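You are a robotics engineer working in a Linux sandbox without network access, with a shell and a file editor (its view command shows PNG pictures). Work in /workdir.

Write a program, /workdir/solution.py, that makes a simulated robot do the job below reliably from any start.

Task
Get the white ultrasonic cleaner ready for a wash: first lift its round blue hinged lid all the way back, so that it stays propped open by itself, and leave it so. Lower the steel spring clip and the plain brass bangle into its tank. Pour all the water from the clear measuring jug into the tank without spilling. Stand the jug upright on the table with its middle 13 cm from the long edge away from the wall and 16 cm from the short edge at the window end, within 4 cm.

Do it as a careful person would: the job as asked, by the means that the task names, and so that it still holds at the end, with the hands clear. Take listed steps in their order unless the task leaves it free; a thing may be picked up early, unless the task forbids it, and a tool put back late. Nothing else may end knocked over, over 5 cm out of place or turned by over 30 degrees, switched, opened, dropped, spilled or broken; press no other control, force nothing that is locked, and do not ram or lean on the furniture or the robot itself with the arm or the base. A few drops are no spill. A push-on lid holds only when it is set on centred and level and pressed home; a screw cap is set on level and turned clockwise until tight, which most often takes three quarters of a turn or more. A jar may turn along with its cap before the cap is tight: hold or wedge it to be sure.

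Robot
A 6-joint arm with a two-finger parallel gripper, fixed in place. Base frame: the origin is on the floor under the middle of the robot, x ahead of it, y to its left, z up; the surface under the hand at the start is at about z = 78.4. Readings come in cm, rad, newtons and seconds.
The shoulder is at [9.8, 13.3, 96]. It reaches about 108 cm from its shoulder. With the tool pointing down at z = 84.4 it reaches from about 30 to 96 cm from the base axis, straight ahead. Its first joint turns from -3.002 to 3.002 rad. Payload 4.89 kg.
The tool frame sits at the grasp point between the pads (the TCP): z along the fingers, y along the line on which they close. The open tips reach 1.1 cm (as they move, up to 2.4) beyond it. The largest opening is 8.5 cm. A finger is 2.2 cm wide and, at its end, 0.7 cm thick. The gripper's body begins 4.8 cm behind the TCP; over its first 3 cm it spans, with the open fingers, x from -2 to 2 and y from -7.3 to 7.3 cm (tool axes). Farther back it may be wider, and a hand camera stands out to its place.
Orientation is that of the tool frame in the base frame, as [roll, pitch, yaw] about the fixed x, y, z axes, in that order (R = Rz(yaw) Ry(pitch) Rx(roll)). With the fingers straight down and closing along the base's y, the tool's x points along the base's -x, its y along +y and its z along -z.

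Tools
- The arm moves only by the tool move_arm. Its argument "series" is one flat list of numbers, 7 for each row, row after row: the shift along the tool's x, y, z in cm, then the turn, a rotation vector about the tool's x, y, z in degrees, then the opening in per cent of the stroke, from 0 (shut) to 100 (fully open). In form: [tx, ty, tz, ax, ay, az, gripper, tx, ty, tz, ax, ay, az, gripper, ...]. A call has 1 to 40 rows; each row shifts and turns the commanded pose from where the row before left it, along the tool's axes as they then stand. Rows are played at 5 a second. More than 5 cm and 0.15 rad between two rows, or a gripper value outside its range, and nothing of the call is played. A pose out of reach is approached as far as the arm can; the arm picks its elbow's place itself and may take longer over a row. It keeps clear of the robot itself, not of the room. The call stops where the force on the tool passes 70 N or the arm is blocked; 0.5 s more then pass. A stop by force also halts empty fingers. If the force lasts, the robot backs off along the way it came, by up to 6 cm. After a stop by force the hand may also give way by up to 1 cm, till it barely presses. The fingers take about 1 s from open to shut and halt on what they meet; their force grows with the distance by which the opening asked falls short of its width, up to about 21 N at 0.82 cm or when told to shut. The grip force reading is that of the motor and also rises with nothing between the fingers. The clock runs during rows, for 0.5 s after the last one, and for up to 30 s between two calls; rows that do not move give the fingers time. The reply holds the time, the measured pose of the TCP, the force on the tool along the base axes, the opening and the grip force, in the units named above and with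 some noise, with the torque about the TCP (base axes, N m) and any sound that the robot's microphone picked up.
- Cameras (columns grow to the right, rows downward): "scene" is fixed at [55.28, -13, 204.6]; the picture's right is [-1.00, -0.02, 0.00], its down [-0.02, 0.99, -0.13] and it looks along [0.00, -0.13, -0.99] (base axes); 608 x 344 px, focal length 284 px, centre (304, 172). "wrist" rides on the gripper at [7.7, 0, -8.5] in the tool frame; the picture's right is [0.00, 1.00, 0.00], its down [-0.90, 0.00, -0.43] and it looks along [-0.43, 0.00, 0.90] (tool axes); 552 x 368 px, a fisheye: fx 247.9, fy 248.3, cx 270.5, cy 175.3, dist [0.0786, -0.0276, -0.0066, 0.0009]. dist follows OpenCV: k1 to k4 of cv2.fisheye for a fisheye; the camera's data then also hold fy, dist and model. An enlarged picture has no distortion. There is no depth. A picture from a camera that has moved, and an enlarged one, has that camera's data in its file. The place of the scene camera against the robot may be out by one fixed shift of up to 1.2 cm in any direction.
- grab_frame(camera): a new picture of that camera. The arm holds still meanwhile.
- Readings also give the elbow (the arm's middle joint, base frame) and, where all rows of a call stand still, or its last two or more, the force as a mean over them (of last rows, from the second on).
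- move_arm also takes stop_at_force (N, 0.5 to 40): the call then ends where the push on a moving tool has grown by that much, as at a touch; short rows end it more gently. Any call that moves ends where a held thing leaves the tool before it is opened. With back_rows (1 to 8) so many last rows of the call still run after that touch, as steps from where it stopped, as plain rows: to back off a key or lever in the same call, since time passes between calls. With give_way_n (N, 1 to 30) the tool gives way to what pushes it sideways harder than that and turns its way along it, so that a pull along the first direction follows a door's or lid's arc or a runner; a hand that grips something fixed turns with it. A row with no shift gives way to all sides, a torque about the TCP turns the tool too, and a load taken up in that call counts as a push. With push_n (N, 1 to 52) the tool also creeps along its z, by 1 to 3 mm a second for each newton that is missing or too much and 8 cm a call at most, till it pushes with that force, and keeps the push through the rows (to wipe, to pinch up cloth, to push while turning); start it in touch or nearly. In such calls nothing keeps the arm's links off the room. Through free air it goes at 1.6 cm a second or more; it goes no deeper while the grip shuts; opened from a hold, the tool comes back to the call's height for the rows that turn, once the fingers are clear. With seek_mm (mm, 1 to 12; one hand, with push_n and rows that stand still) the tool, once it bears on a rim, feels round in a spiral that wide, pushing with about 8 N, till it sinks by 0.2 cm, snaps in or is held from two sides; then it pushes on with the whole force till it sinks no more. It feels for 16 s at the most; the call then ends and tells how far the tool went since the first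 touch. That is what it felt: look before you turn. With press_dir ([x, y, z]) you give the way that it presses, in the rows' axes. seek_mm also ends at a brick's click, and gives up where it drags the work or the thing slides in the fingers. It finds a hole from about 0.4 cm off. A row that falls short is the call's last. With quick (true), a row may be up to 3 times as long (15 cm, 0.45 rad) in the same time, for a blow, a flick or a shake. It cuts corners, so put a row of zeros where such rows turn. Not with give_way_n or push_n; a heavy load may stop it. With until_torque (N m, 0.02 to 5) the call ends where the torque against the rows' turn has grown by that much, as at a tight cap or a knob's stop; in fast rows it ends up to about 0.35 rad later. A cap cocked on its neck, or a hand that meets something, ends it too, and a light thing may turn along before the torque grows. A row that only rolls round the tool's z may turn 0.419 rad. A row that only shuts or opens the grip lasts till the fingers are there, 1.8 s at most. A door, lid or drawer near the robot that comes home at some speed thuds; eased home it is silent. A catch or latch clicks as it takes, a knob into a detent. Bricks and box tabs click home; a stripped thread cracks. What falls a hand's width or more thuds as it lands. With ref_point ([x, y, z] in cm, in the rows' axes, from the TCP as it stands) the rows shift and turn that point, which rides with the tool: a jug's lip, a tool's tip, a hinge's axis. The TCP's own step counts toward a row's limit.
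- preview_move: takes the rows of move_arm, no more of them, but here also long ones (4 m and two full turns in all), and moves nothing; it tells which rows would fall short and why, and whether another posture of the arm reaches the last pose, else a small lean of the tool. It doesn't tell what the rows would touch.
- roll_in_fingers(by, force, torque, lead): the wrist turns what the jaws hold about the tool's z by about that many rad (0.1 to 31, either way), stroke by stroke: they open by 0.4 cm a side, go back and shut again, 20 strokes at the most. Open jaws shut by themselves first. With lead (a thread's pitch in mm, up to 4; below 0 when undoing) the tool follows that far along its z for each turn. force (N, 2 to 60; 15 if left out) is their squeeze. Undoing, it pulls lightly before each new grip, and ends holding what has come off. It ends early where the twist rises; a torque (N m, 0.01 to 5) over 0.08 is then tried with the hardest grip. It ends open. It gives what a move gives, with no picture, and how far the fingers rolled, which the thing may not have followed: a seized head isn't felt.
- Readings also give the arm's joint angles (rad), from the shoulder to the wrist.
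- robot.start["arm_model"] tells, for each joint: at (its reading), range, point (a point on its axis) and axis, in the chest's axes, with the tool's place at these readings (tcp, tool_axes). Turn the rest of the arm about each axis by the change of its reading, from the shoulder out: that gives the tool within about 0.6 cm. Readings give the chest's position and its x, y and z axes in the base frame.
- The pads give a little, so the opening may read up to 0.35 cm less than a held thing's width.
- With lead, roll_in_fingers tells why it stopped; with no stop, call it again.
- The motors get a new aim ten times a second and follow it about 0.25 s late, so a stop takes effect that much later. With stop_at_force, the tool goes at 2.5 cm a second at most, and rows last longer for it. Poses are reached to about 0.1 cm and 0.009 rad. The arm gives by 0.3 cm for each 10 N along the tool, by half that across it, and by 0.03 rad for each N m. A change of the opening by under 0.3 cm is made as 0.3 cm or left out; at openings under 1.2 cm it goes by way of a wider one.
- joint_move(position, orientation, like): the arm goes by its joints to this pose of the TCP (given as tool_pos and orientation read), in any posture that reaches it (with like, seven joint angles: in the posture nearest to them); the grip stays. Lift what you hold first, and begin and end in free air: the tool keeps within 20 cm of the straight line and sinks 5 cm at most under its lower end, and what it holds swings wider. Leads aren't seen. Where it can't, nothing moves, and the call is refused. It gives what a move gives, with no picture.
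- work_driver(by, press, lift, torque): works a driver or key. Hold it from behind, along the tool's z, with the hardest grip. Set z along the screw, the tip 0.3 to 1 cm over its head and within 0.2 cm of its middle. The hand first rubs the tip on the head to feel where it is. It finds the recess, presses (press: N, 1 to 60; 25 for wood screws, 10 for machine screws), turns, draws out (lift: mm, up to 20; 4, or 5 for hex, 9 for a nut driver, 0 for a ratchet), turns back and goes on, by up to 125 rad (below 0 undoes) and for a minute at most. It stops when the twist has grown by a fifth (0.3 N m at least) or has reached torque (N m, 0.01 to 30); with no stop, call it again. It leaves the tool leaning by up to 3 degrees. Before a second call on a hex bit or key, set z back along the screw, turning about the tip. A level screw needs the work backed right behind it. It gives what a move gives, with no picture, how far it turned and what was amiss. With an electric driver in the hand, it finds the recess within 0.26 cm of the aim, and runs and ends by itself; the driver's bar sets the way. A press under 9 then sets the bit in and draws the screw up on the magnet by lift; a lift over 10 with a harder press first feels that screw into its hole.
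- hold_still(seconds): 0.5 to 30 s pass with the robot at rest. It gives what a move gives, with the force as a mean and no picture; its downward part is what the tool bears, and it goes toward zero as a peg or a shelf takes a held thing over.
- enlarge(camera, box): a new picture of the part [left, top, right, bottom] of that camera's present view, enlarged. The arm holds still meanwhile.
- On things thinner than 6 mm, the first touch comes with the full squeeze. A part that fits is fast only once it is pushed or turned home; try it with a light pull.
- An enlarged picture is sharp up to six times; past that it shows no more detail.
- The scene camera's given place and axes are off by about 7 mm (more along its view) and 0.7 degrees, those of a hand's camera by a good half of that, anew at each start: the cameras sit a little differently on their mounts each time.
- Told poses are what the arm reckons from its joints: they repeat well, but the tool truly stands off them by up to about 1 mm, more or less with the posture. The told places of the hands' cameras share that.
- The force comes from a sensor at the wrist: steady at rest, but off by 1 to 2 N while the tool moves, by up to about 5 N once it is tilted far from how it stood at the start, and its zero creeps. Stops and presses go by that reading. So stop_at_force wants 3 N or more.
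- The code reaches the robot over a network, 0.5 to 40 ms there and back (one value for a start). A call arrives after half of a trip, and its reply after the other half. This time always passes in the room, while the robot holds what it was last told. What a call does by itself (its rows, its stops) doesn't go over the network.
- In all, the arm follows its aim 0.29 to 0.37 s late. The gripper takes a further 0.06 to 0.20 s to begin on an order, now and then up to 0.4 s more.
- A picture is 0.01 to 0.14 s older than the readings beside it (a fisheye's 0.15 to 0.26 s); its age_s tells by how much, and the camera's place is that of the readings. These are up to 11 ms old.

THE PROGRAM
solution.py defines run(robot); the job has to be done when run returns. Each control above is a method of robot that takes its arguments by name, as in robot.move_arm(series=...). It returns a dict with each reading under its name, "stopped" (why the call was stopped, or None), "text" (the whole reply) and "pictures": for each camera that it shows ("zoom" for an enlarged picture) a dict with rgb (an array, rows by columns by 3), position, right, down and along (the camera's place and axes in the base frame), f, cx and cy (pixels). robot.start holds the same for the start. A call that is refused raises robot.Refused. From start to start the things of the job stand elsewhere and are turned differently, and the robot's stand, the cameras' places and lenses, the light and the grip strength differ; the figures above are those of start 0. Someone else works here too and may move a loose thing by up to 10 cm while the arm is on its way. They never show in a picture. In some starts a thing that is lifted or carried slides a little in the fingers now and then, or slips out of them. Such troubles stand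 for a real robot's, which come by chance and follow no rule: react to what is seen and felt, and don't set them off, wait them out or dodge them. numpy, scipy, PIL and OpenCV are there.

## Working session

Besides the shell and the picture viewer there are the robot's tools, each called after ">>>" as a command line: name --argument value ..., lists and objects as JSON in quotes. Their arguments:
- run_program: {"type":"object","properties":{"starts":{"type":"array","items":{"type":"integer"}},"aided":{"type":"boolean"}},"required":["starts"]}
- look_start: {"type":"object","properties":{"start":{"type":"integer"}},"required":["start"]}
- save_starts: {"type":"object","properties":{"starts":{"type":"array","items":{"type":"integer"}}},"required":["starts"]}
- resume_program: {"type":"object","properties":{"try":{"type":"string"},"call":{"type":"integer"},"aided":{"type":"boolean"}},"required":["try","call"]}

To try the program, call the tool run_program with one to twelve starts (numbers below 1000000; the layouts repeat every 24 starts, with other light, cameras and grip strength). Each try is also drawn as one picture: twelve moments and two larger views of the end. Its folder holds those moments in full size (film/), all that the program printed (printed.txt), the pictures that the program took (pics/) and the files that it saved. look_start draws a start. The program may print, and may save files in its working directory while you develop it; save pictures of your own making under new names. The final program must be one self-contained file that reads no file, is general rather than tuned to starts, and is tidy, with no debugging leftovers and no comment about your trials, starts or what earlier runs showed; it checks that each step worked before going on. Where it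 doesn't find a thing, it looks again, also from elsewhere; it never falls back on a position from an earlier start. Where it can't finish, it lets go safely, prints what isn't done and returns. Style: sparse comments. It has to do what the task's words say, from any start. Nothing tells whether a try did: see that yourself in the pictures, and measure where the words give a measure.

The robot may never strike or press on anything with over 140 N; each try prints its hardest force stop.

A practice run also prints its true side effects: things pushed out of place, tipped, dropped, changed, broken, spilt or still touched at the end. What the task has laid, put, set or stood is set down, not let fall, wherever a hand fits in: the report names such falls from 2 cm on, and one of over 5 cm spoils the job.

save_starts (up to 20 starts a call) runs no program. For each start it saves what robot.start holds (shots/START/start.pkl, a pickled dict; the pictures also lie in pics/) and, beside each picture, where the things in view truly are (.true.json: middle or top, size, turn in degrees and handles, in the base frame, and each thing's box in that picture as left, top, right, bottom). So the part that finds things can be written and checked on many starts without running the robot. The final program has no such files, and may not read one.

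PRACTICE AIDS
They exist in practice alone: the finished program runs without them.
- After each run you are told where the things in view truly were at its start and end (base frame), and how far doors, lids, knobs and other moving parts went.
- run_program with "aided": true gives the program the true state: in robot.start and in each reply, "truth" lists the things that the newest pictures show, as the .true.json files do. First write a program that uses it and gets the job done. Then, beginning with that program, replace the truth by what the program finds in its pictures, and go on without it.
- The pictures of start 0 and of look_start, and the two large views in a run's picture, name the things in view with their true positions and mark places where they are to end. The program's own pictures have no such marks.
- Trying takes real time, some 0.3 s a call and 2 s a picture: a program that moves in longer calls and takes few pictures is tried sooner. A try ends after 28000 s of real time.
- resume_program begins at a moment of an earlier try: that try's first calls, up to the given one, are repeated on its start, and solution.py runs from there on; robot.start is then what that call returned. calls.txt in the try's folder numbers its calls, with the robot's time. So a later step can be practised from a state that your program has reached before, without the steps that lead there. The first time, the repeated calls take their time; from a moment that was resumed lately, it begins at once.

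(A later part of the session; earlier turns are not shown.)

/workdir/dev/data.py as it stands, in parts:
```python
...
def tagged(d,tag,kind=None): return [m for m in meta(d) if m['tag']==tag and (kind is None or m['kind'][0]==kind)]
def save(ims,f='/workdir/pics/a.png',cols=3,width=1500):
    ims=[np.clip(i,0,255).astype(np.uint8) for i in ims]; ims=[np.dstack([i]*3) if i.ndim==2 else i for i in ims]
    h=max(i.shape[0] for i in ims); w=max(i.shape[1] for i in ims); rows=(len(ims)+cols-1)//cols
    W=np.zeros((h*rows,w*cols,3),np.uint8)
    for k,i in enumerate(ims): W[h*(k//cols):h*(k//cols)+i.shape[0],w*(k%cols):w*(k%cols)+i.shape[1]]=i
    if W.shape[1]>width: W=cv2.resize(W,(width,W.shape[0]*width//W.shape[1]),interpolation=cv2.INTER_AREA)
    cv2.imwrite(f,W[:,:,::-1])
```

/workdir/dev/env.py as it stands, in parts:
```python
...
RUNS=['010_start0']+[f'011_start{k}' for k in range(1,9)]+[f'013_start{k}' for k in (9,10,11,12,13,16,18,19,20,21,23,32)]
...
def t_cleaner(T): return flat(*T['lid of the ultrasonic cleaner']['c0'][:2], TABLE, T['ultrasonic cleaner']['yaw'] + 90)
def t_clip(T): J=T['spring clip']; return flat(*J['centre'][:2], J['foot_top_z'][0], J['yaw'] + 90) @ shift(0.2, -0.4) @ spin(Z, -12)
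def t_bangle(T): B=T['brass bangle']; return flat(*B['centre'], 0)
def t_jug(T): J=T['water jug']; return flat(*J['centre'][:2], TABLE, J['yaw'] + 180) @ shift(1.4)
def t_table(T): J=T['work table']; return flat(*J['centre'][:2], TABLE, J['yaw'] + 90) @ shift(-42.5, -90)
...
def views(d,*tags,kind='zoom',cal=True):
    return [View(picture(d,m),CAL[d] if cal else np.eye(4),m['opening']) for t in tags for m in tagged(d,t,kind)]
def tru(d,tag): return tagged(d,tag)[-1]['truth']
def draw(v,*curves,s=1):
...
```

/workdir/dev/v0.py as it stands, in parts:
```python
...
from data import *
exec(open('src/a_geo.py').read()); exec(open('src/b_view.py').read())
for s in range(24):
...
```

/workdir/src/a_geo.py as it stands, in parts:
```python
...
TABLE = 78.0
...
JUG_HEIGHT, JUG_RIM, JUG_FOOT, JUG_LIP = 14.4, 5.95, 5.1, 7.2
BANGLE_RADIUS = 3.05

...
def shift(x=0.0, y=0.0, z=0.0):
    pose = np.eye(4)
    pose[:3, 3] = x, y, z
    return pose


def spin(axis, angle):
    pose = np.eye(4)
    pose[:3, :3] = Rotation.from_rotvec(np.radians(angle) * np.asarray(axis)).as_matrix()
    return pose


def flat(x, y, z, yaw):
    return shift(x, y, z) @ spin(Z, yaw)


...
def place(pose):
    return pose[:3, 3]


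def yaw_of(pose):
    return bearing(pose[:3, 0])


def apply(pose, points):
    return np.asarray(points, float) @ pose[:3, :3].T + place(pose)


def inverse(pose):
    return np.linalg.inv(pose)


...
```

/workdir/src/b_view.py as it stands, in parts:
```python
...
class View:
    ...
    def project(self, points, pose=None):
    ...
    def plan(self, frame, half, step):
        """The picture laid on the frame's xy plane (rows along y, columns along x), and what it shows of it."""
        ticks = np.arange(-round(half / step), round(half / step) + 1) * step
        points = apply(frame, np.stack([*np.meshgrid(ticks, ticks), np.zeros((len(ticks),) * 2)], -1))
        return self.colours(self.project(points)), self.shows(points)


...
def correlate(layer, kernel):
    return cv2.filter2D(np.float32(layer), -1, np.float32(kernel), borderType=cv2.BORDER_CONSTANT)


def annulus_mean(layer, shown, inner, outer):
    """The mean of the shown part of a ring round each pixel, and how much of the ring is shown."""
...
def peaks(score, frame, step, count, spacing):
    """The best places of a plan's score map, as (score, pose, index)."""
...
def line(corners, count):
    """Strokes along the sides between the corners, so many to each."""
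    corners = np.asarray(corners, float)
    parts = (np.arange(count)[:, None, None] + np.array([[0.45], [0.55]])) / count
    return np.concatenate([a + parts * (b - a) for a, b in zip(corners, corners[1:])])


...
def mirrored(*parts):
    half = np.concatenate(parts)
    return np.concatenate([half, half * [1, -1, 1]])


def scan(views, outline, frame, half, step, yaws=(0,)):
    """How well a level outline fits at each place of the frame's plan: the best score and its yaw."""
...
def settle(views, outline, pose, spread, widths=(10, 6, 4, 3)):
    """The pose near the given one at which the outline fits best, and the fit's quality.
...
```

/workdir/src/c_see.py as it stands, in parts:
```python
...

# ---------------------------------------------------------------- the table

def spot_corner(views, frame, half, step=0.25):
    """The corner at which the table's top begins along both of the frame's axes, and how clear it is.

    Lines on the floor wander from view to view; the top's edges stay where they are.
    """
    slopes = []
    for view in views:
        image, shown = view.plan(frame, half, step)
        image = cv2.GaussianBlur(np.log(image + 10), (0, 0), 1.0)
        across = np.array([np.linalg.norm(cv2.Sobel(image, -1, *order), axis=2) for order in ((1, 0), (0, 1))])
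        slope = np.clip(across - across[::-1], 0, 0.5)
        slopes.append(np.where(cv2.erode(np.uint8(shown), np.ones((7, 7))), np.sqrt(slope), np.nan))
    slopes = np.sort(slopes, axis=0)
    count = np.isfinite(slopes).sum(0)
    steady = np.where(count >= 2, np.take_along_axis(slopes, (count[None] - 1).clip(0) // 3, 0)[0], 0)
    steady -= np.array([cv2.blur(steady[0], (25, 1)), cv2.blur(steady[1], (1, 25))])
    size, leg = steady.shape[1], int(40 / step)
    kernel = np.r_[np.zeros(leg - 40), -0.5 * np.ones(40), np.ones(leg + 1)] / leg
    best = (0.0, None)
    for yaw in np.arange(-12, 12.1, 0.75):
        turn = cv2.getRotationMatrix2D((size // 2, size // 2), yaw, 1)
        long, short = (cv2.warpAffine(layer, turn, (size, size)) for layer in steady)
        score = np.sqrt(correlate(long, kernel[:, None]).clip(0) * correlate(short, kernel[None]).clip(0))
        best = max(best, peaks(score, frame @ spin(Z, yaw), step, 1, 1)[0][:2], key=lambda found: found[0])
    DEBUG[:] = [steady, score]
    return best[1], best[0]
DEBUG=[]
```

View /workdir/pics/a.png

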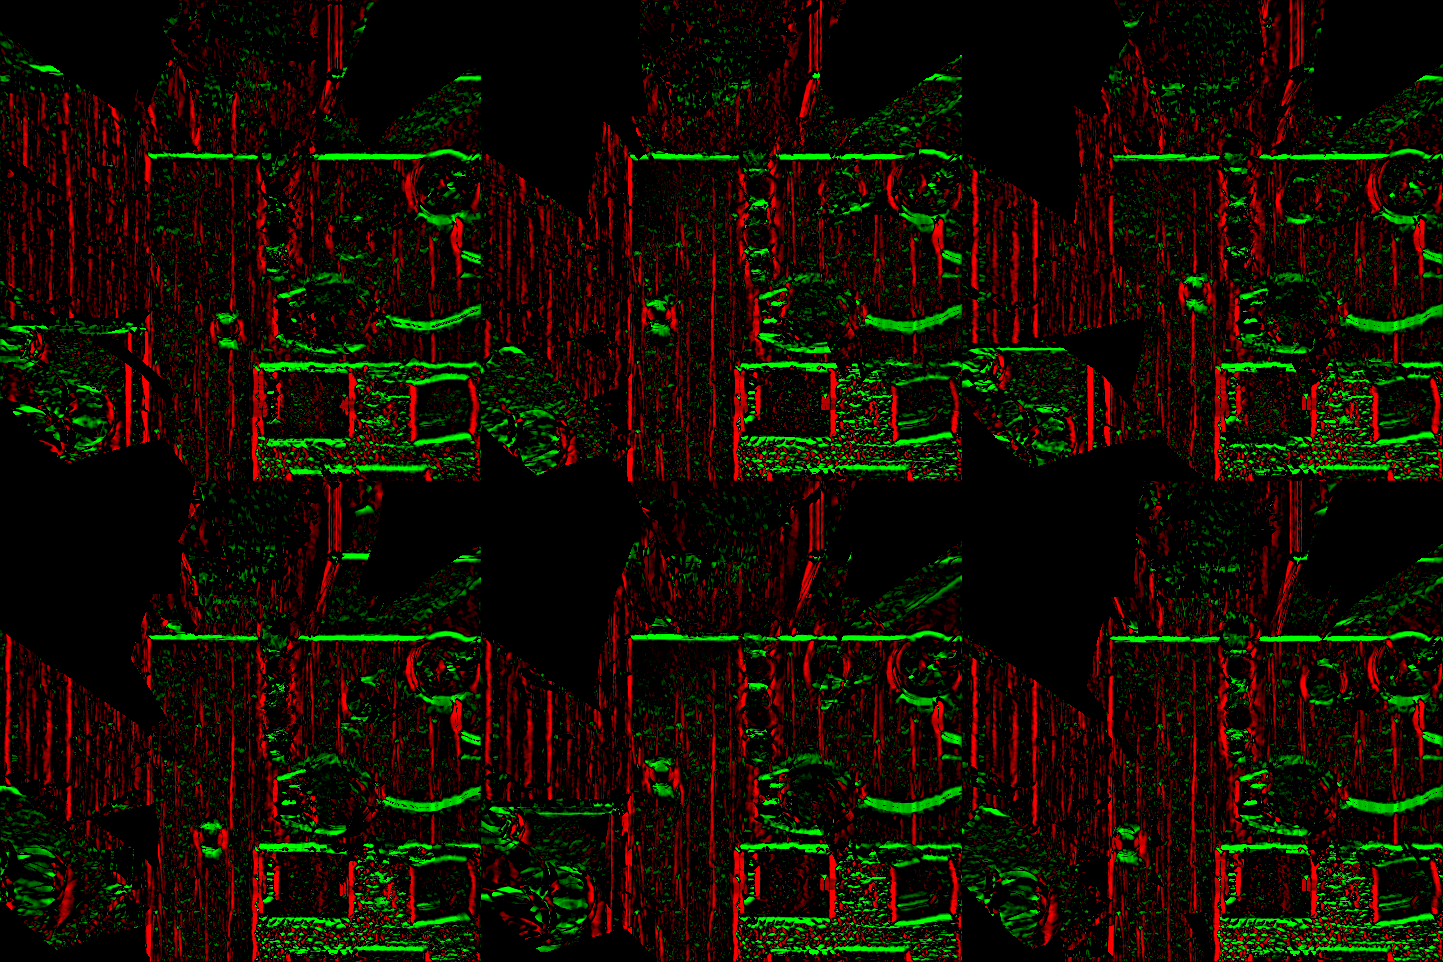

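```bash
cd /workdir && python - <<'EOF'
s=open('src/c_see.py').read()
s=s[:s.index('\n\n# ---------------------------------------------------------------- the table')]
s+='''

# ---------------------------------------------------------------- the table

def spot_corner(views, cleaner, half=50, step=0.25):
    """The table's corner in front of the cleaner and to its right, and how clear it is.

    Lines on the floor wander from view to view; the top's edges stay where they are.
    """
    frame = cleaner @ shift(-half + 20, -half + 20)
    slopes = []
    for view in views:
        image, shown = view.plan(frame, half, step)
        image = cv2.GaussianBlur(np.log(image + 10), (0, 0), 1.0)
        across = np.array([np.linalg.norm(cv2.Sobel(image, -1, *order), axis=2) for order in ((1, 0), (0, 1))])
        slope = np.sqrt(np.clip(across - across[::-1], 0, 0.5))
        slopes.append(np.where(cv2.erode(np.uint8(shown), np.ones((7, 7))), slope, np.nan))
    slopes = np.sort(slopes, axis=0)
    count = np.isfinite(slopes).sum(0)
    steady = np.where(count >= 2, np.take_along_axis(slopes, (count[None] - 1).clip(0) // 3, 0)[0], 0)
    steady -= np.array([cv2.blur(steady[0], (25, 1)), cv2.blur(steady[1], (1, 25))])
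    size, leg, stub, taken = steady.shape[1], int(36 / step), int(12 / step), int(32 / step)
    kernel = np.r_[np.zeros(leg - stub), -np.ones(stub) / stub / 1.5, np.ones(leg + 1) / leg]
    best = (0.0, frame)
    for yaw in np.arange(-12, 12.1, 0.75):
        turn = cv2.getRotationMatrix2D((size // 2, size // 2), yaw, 1)
        long, short = (cv2.warpAffine(layer, turn, (size, size)) for layer in steady)
        score = np.sqrt(correlate(long, kernel[:, None]).clip(0) * correlate(short, kernel[None]).clip(0))
        score[-taken:] = score[:, -taken:] = 0
        best = max(best, peaks(score, frame @ spin(Z, yaw), step, 1, 1)[0][:2], key=lambda found: found[0])
        if yaw == 0: DEBUG[:] = [p[0] for p in peaks(score, frame, step, 2, 4)]
    return best[1], best[0]
DEBUG=[]


# ---------------------------------------------------------------- the bangle and the clip

CLIP = mirrored(line([[-2.5, 0, 0.8], [-2.5, 3.8, 0.8]], 12), line([[-2.4, 3.95, 0.8], [-1.05, 3.95, 0.8]], 6),
                line([[-0.95, 3.8, 0.8], [-0.95, 1.3, 0.8]], 10), line([[-0.5, 0.85, 1.2], [0.6, 0.85, 1.4]], 6),
                arc(1.15, 2.1, 0, 130, 12, x=1.65))


def bangle_outline(eye):
    core = arc(BANGLE_RADIUS, 0, count=48)
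    side = np.cross(core[:, 1] - core[:, 0], core.mean(1) - eye)
    side *= BANGLE_BAND / np.linalg.norm(side, axis=1, keepdims=True)
    return np.concatenate([core + side[:, None], core - side[:, None]])


def brass_rings(view, frame, half, step=0.12):
    """Where the view shows a yellow ring of the bangle's size in the frame's plane, as (score, pose)."""
    image, shown = view.plan(frame, half, step)
    yellow = np.log((image[..., :2].min(-1) + 10) / (image[..., 2] + 10)).clip(-0.1) * shown
    band = cv2.morphologyEx(cv2.GaussianBlur(yellow, (0, 0), 1.5), cv2.MORPH_TOPHAT, np.ones((int(1.5 / step),) * 2))
    band = np.clip((band - 0.04) / 0.12, 0, 1)
    ring, seen = annulus_mean(band, shown, (BANGLE_RADIUS - 0.25) / step, (BANGLE_RADIUS + 0.25) / step)
    inside = annulus_mean(band, shown, 0, (BANGLE_RADIUS - 0.8) / step)[0]
    outside = annulus_mean(band, shown, (BANGLE_RADIUS + 0.8) / step, (BANGLE_RADIUS + 1.6) / step)[0]
    score = (ring - inside - outside) * np.minimum(1, 1.6 * seen)
    return [found[:2] for found in peaks(score, frame, step, 2, 5)]


def clip_shapes(view, frame, half, step=0.12):
    """Where the view shows the clip's outline on the frame's plane, as (score, pose)."""
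    score, yaw = scan([view], CLIP, frame, half, step, range(0, 360, 5))
    return [(value, pose @ spin(Z, yaw[index])) for value, pose, index in peaks(score, frame, step, 2, 5)]
'''
open('src/c_see.py','w').write(s)
s=open('src/a_geo.py').read()
s=s.replace("BANGLE_RADIUS = 3.05","BANGLE_RADIUS, BANGLE_BAND = 3.05, 0.4")
open('src/a_geo.py','w').write(s)
EOF
cat > dev/v5.py <<'EOF'
exec(open('/workdir/dev/env.py').read())
def err(p,T): return np.linalg.norm(place(p)[:2]-place(T)[:2])
for d in RUNS:
    T=t_table(tru(d,'lid0')); C=t_cleaner(tru(d,'lid0')); B=t_bangle(tru(d,'survey3')); K=t_clip(tru(d,'survey3'))
    vs=views(d,'lid0','survey0','survey1','survey2','bangle_hi','jug0',kind='wrist'); t=time.time()
    p,q=spot_corner(vs,C); e=inverse(T)@p
    o='%s %s %.1f %s |'%(d,place(e)[:2],yaw_of(e),np.round(DEBUG,2))
    for v in views(d,'survey0','survey1','survey2','survey3',kind='wrist'):
        o+=' ;'+' '.join('%.2f@%.1f'%(s,err(p,B)) for s,p in brass_rings(v,flat(*place(v.pose)[:2],TABLE+.4,0),45))
    o+=' | %.1fs'%(time.time()-t); t=time.time()
    v=views(d,'survey3')[1]; o+=' clip '+' '.join('%.2f@%.1f'%(s,err(p,K)) for s,p in clip_shapes(v,C@shift(5,60,0.3),22))
    v=views(d,'survey3',kind='wrist')[0]; o+=' raw '+' '.join('%.2f@%.1f'%(s,err(p,K)) for s,p in clip_shapes(v,C@shift(5,60,0.3),30,.18))
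    print(o,'%.1fs'%(time.time()-t))
EOF
python dev/v5.py
```

```text
010_start0 [27.39  0.87] -1.5 [0.24 0.23] | ;0.06@63.6 0.05@65.0 ;0.99@0.1 0.21@35.7 ;0.84@0.3 0.17@50.5 ;0.16@62.0 0.15@46.9 | 2.0s clip 0.38@26.1 0.37@13.8 raw 0.41@13.5 0.41@18.8 3.5s
011_start1 [0.17 0.07] -0.0 [0.35 0.21] | ;0.95@0.3 0.18@5.7 ;0.94@0.3 0.23@38.7 ;0.51@0.6 0.22@91.1 ;0.16@103.4 0.16@70.7 | 1.8s clip 0.42@0.1 0.38@22.5 raw 0.41@0.2 0.41@14.0 3.5s
011_start2 [0.29 0.08] 0.8 [0.26 0.25] | ;0.90@0.2 0.18@5.9 ;0.98@0.3 0.15@26.3 ;0.18@63.5 0.18@58.4 ;0.16@70.4 0.16@63.9 | 1.8s clip 0.42@0.0 0.37@22.4 raw 0.40@19.0 0.40@0.1 3.6s
011_start3 [0.17 0.07] -0.0 [0.28 0.24] | ;0.11@76.2 0.09@80.1 ;0.99@0.2 0.22@43.5 ;0.99@0.3 0.20@5.9 ;0.17@52.3 0.17@57.4 | 1.8s clip 0.42@0.1 0.38@22.5 raw 0.42@19.2 0.41@0.2 3.6s
011_start4 [-0.1  0. ] 0.0 [0.33 0.22] | ;0.95@0.3 0.17@5.8 ;0.93@0.2 0.16@34.4 ;0.44@0.4 0.16@63.5 ;0.16@74.5 0.15@65.5 | 1.8s clip 0.42@0.1 0.39@22.5 raw 0.43@13.9 0.43@0.2 3.5s
011_start5 [0.1  0.25] -0.0 [0.33 0.26] | ;0.12@91.1 0.12@86.9 ;0.98@0.4 0.29@49.7 ;0.23@88.6 0.17@57.5 ;0.19@98.6 0.17@62.6 | 1.7s clip 0.41@0.1 0.40@22.5 raw 0.40@19.2 0.39@13.9 3.6s
011_start6 [ 0.25 -0.42] 0.7 [0.27 0.19] | ;0.98@0.1 0.10@5.6 ;0.92@0.2 0.26@29.5 ;0.34@0.8 0.21@91.3 ;0.16@75.6 0.16@105.6 | 1.8s clip 0.42@0.4 0.38@26.4 raw 0.42@18.9 0.40@14.2 3.6s
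011_start7 [ 0.1 -0. ] -0.0 [0.28 0.22] | ;0.98@0.3 0.14@5.9 ;0.94@0.3 0.24@26.7 ;0.38@0.4 0.17@83.9 ;0.15@70.9 0.15@98.3 | 1.8s clip 0.43@0.2 0.39@22.6 raw 0.44@0.2 0.42@19.0 3.5s
011_start8 [0.15 0.  ] 0.0 [0.37 0.25] | ;0.04@81.4 0.04@80.7 ;0.98@0.2 0.29@50.2 ;0.17@50.9 0.17@54.3 ;0.17@56.6 0.17@60.2 | 1.8s clip 0.44@0.0 0.39@26.3 raw 0.40@0.1 0.39@19.0 3.6s
013_start9 [-0.15 -0.  ] -0.0 [0.36 0.24] | ;0.98@0.4 0.13@6.0 ;0.98@0.4 0.27@30.3 ;0.72@0.7 0.19@90.0 ;0.17@74.2 0.15@59.1 | 1.7s clip 0.43@0.2 0.39@22.6 raw 0.43@19.0 0.39@0.2 3.6s
013_start10 [0.15 0.  ] 0.0 [0.3  0.24] | ;0.94@0.3 0.12@5.7 ;0.77@0.4 0.20@32.9 ;0.17@68.8 0.17@81.9 ;0.16@70.7 0.15@79.8 | 1.8s clip 0.43@0.1 0.38@22.5 raw 0.41@0.1 0.40@14.4 3.5s
013_start11 [-0.15 -0.  ] -0.0 [0.28 0.21] | ;0.95@0.3 0.15@5.5 ;0.99@0.4 0.27@29.6 ;0.91@0.5 0.21@77.2 ;0.17@91.6 0.16@64.9 | 1.7s clip 0.42@0.1 0.39@26.3 raw 0.41@14.0 0.41@19.0 3.4s
013_start12 [ 0.25 -0.17] 0.7 [0.32 0.24] | ;0.06@84.4 0.06@68.6 ;0.96@0.5 0.25@50.5 ;0.25@89.5 0.18@53.8 ;0.25@99.4 0.16@103.4 | 1.7s clip 0.43@0.1 0.41@14.3 raw 0.44@14.0 0.40@0.3 3.4s
013_start13 [0.25 0.08] 0.7 [0.34 0.23] | ;0.95@0.5 0.18@6.0 ;0.95@0.5 0.28@34.6 ;0.23@92.2 0.16@62.9 ;0.21@105.0 0.16@74.0 | 1.7s clip 0.43@0.4 0.39@22.7 raw 0.45@0.3 0.42@19.3 3.3s
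013_start16 [28.16 -0.36] 1.5 [0.22 0.19] | ;0.08@90.7 0.07@87.3 ;0.91@0.3 0.27@51.0 ;0.20@87.5 0.17@51.7 ;0.15@60.9 0.15@48.5 | 1.8s clip 0.42@0.2 0.39@22.6 raw 0.44@0.3 0.41@18.3 3.4s
013_start18 [0.15 0.  ] 0.0 [0.32 0.28] | ;0.97@0.3 0.14@5.8 ;0.93@0.2 0.22@36.6 ;0.29@0.4 0.16@64.4 ;0.16@75.1 0.15@69.9 | 1.7s clip 0.44@0.0 0.38@22.4 raw 0.42@19.1 0.42@18.3 3.5s
013_start19 [ 0.1 -0. ] -0.0 [0.29 0.23] | ;0.09@76.0 0.09@79.2 ;0.88@0.2 0.21@48.0 ;0.98@0.3 0.18@71.3 ;0.17@49.1 0.15@43.9 | 1.8s clip 0.43@0.1 0.38@22.5 raw 0.40@19.0 0.40@13.8 3.4s
013_start20 [ 0.1 -0. ] -0.0 [0.3 0.2] | ;0.13@77.1 0.12@73.7 ;1.00@0.0 0.31@44.2 ;0.99@0.2 0.26@72.6 ;0.24@84.2 0.16@88.6 | 1.7s clip 0.43@0.4 0.40@26.1 raw 0.44@18.7 0.42@0.4 3.5s
013_start21 [0.4 0. ] 0.0 [0.28 0.22] | ;0.05@74.5 0.04@71.2 ;0.96@0.2 0.28@50.6 ;0.99@0.2 0.17@36.4 ;0.17@38.2 0.16@47.2 | 1.7s clip 0.42@0.2 0.40@22.4 raw 0.43@19.0 0.43@13.8 3.5s
013_start23 [ 0.25 -0.17] 0.7 [0.27 0.21] | ;0.97@0.3 0.11@69.5 ;0.92@0.4 0.24@27.5 ;0.25@0.6 0.17@89.9 ;0.16@75.3 0.16@104.0 | 1.7s clip 0.41@0.1 0.39@22.5 raw 0.45@13.6 0.43@19.0 3.4s
013_start32 [-0.1  0. ] 0.0 [0.37 0.22] | ;0.04@80.3 0.04@81.0 ;0.92@0.4 0.15@50.3 ;0.17@50.7 0.17@54.4 ;0.16@60.3 0.15@47.7 | 1.7s clip 0.40@0.2 0.37@8.6 raw 0.45@0.2 0.42@13.8 3.4s
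```

```bash
cd /workdir && cat > dev/v6.py <<'EOF'
exec(open('/workdir/dev/env.py').read())
ims=[]
for d in RUNS[1:20:6]:
    K=t_clip(tru(d,'survey3'))
    for v in views(d,'clip_hi','clip_lo')+views(d,'survey3')[1:]:
        p,q=settle([v],CLIP,K,[.3,.3,0,0,0,3]); e=inverse(K)@p; print(place(e),'%.1f %.2f'%(yaw_of(e),q))
        c=v.project(place(p)); h=int(np.linalg.norm(v.project(apply(p,[0,5.2,0]))-c)); s=400/2/h
        im=draw(v,apply(p,CLIP[:,0]),s=s); c=(c*s).astype(int); ims.append(im[max(0,c[1]-200):c[1]+200,max(0,c[0]-200):c[0]+200])
    im,sh=v.plan(K,20,0.1); l=np.log(im+10); ims.append(255*np.exp(-(np.ptp(l,axis=2)/0.2)**2))
save(ims,cols=4,width=1600)
EOF
python dev/v6.py
```

```text
[-0.04  0.02  0.  ] 0.1 0.78
[0.01 0.03 0.  ] -0.4 0.76
[-0.03  0.1   0.  ] -0.4 0.80
[-0.12  0.07  0.  ] 0.2 0.78
[-0.03  0.05  0.  ] 0.0 0.74
[-0.04  0.23  0.  ] -0.7 0.76
[-0.14  0.18  0.  ] 0.2 0.78
[-0.06  0.19  0.  ] -1.6 0.62
[-0.17  0.23  0.  ] 0.0 0.79
[-0.08  0.05  0.  ] 0.1 0.82
[-0.02  0.04  0.  ] -0.4 0.77
[-0.    0.13  0.  ] -1.3 0.75
```

View /workdir/pics/a.png

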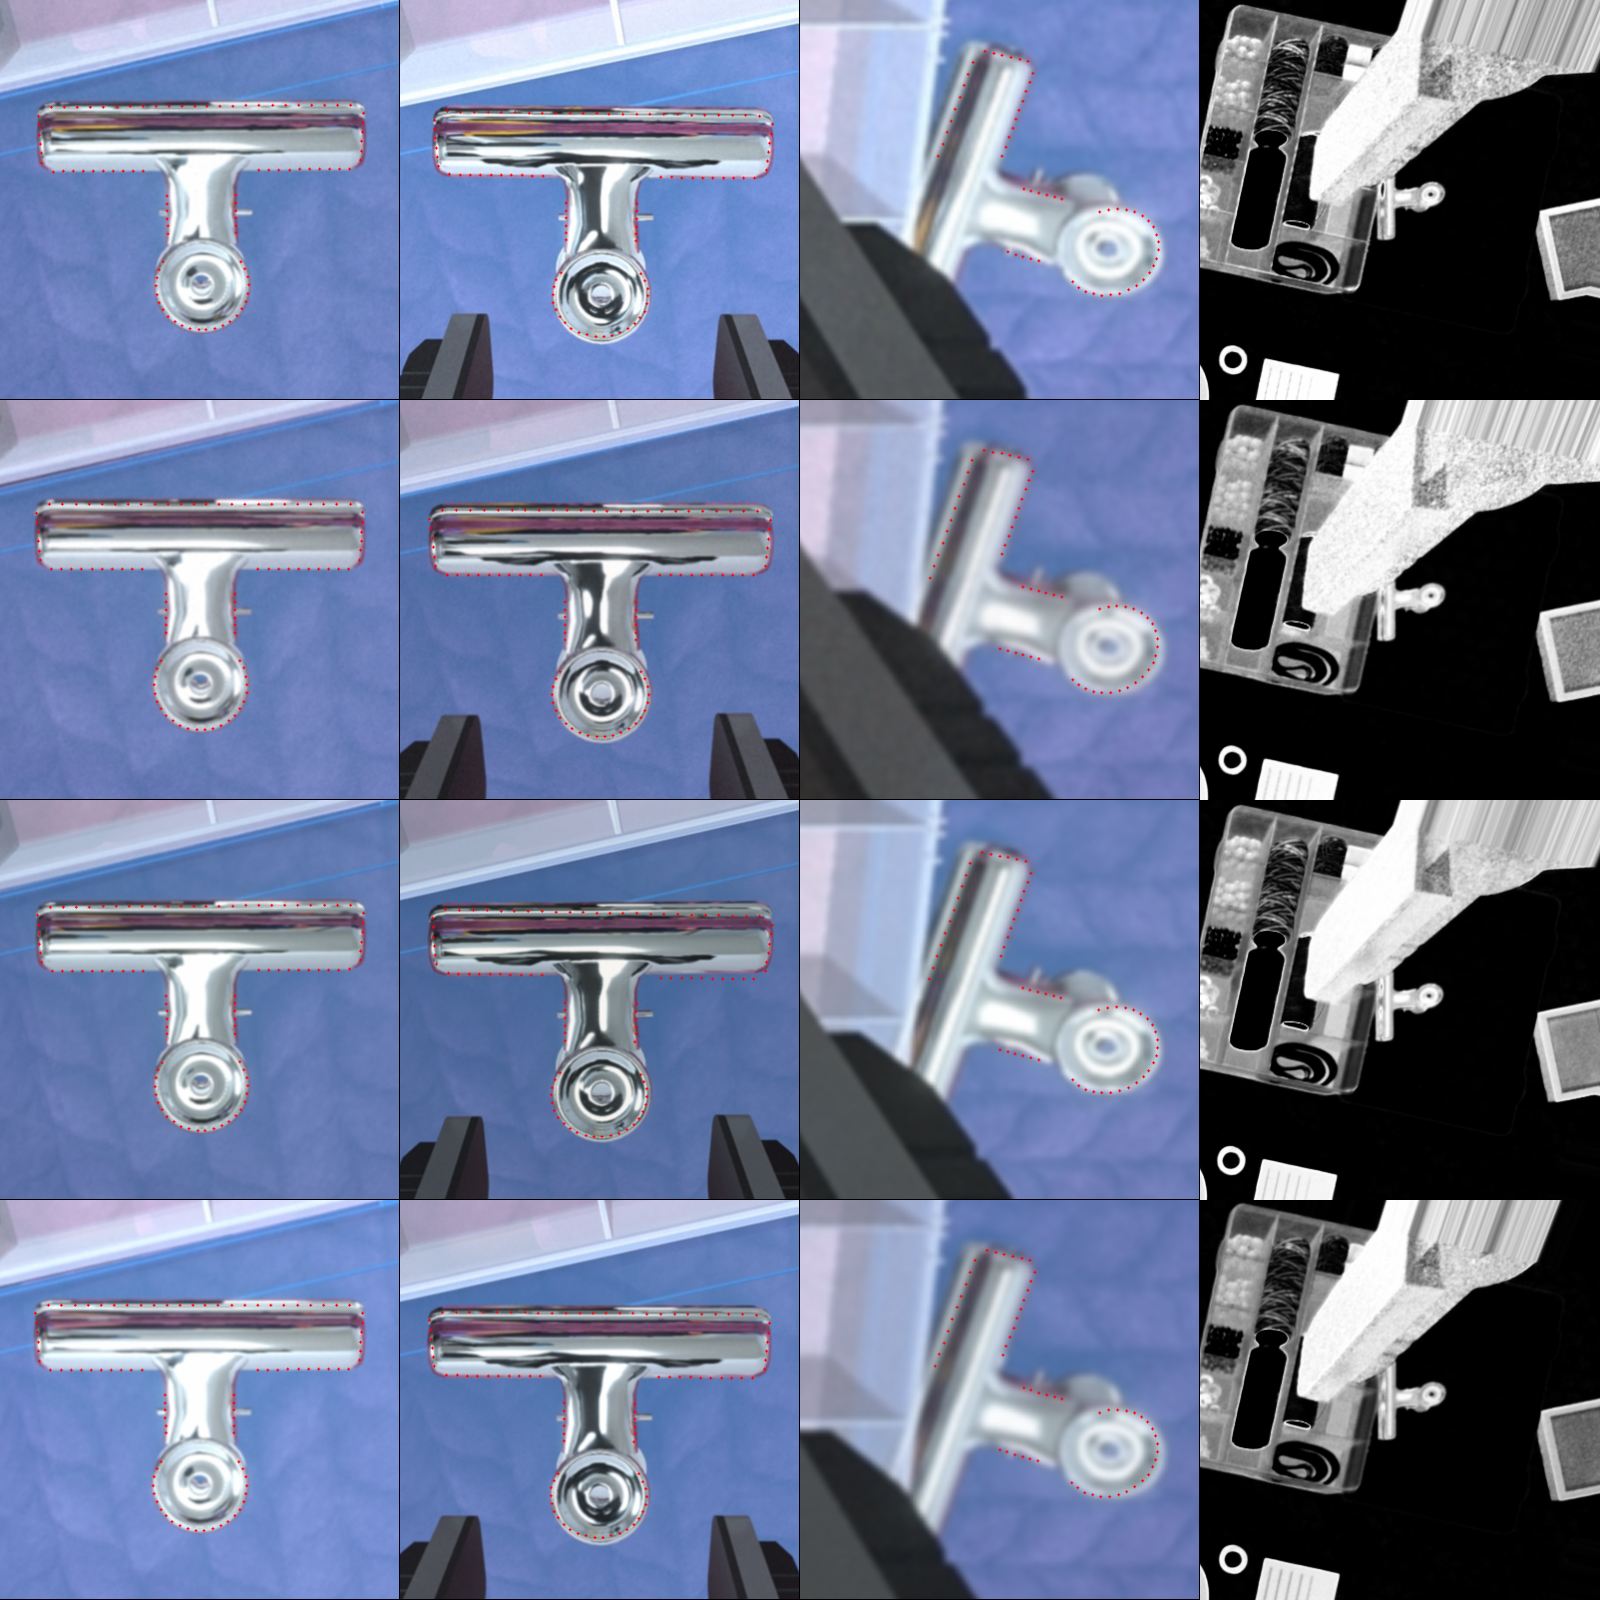

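```bash
cd /workdir && cat > dev/v7.py <<'EOF'
exec(open('/workdir/dev/env.py').read())
L=[]
for d in RUNS:
    J=t_jug(tru(d,'jug0') if len(tagged(d,'jug0'))<3 else tagged(d,'jug0')[0]['truth'])
    for v in [views(d,t)[0] for t in ('jug0','jug1','jug2')]+views(d,'survey0')[1:]:
        e=apply(inverse(J),place(v.pose)); L.append((abs(e[1])/np.linalg.norm(e-[-8,0,8]),d,v,J,e))
L.sort(key=lambda a:-a[0]); ims=[]
for _,d,v,J,e in L[:6]:
    print(d,e)
    im,sh=v.plan(J@shift(-2,np.sign(e[1])*1.05,8)@spin(X,-90),11,0.04); im=(im-im.mean((0,1)))*2+128
    for g in range(-10,11,2): p=int(275+g*25); im[p,::8]=im[::8,p]=(255,0,0)
    ims.append(im)
save(ims,cols=3,width=1650)
EOF
python dev/v7.py
```

```text
Traceback (most recent call last):
  File "/workdir/dev/v7.py", line 4, in <module>
    J=t_jug(tru(d,'jug0') if len(tagged(d,'jug0'))<3 else tagged(d,'jug0')[0]['truth'])
            ~~~^^^^^^^^^^
  File "<string>", line 20, in tru
IndexError: list index out of range
```

View /workdir/pics/a.png

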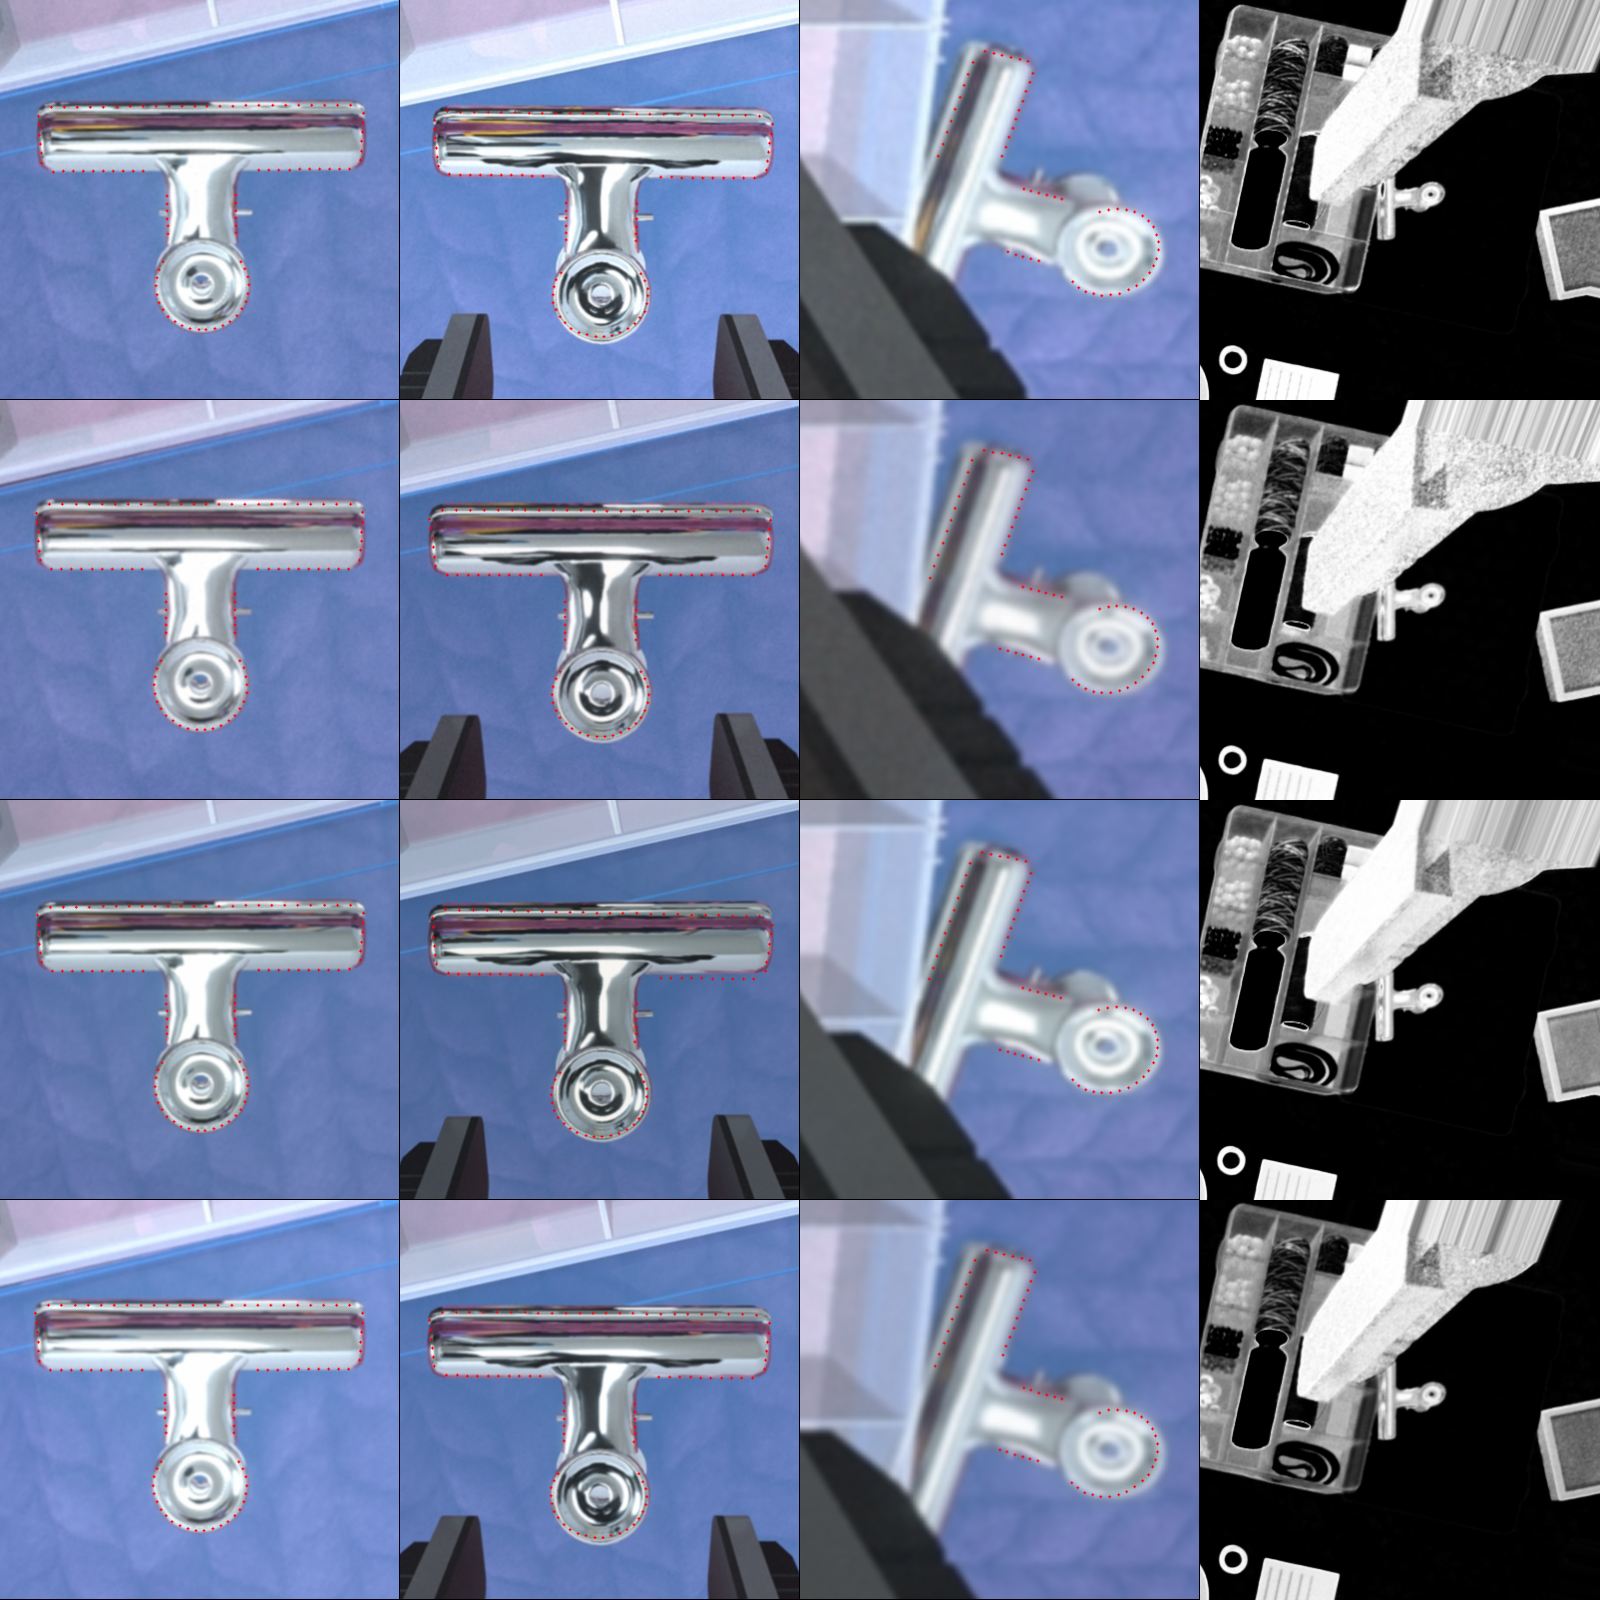

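```bash
cd /workdir && sed -i "s/^    J=t_jug(tru.*/    if not tagged(d,'jug0'): continue\n    J=t_jug(tagged(d,'jug0')[0]['truth'])/" dev/v7.py && python dev/v7.py
```

```text
011_start6 [-4.66 23.29 37.29]
013_start20 [ -9.67 -20.91  36.87]
013_start12 [ -0.9  -21.02  38.61]
013_start16 [  2.22 -21.59  38.7 ]
011_start5 [ -1.76 -20.33  37.85]
013_start21 [-3.37 20.38 38.36]
```

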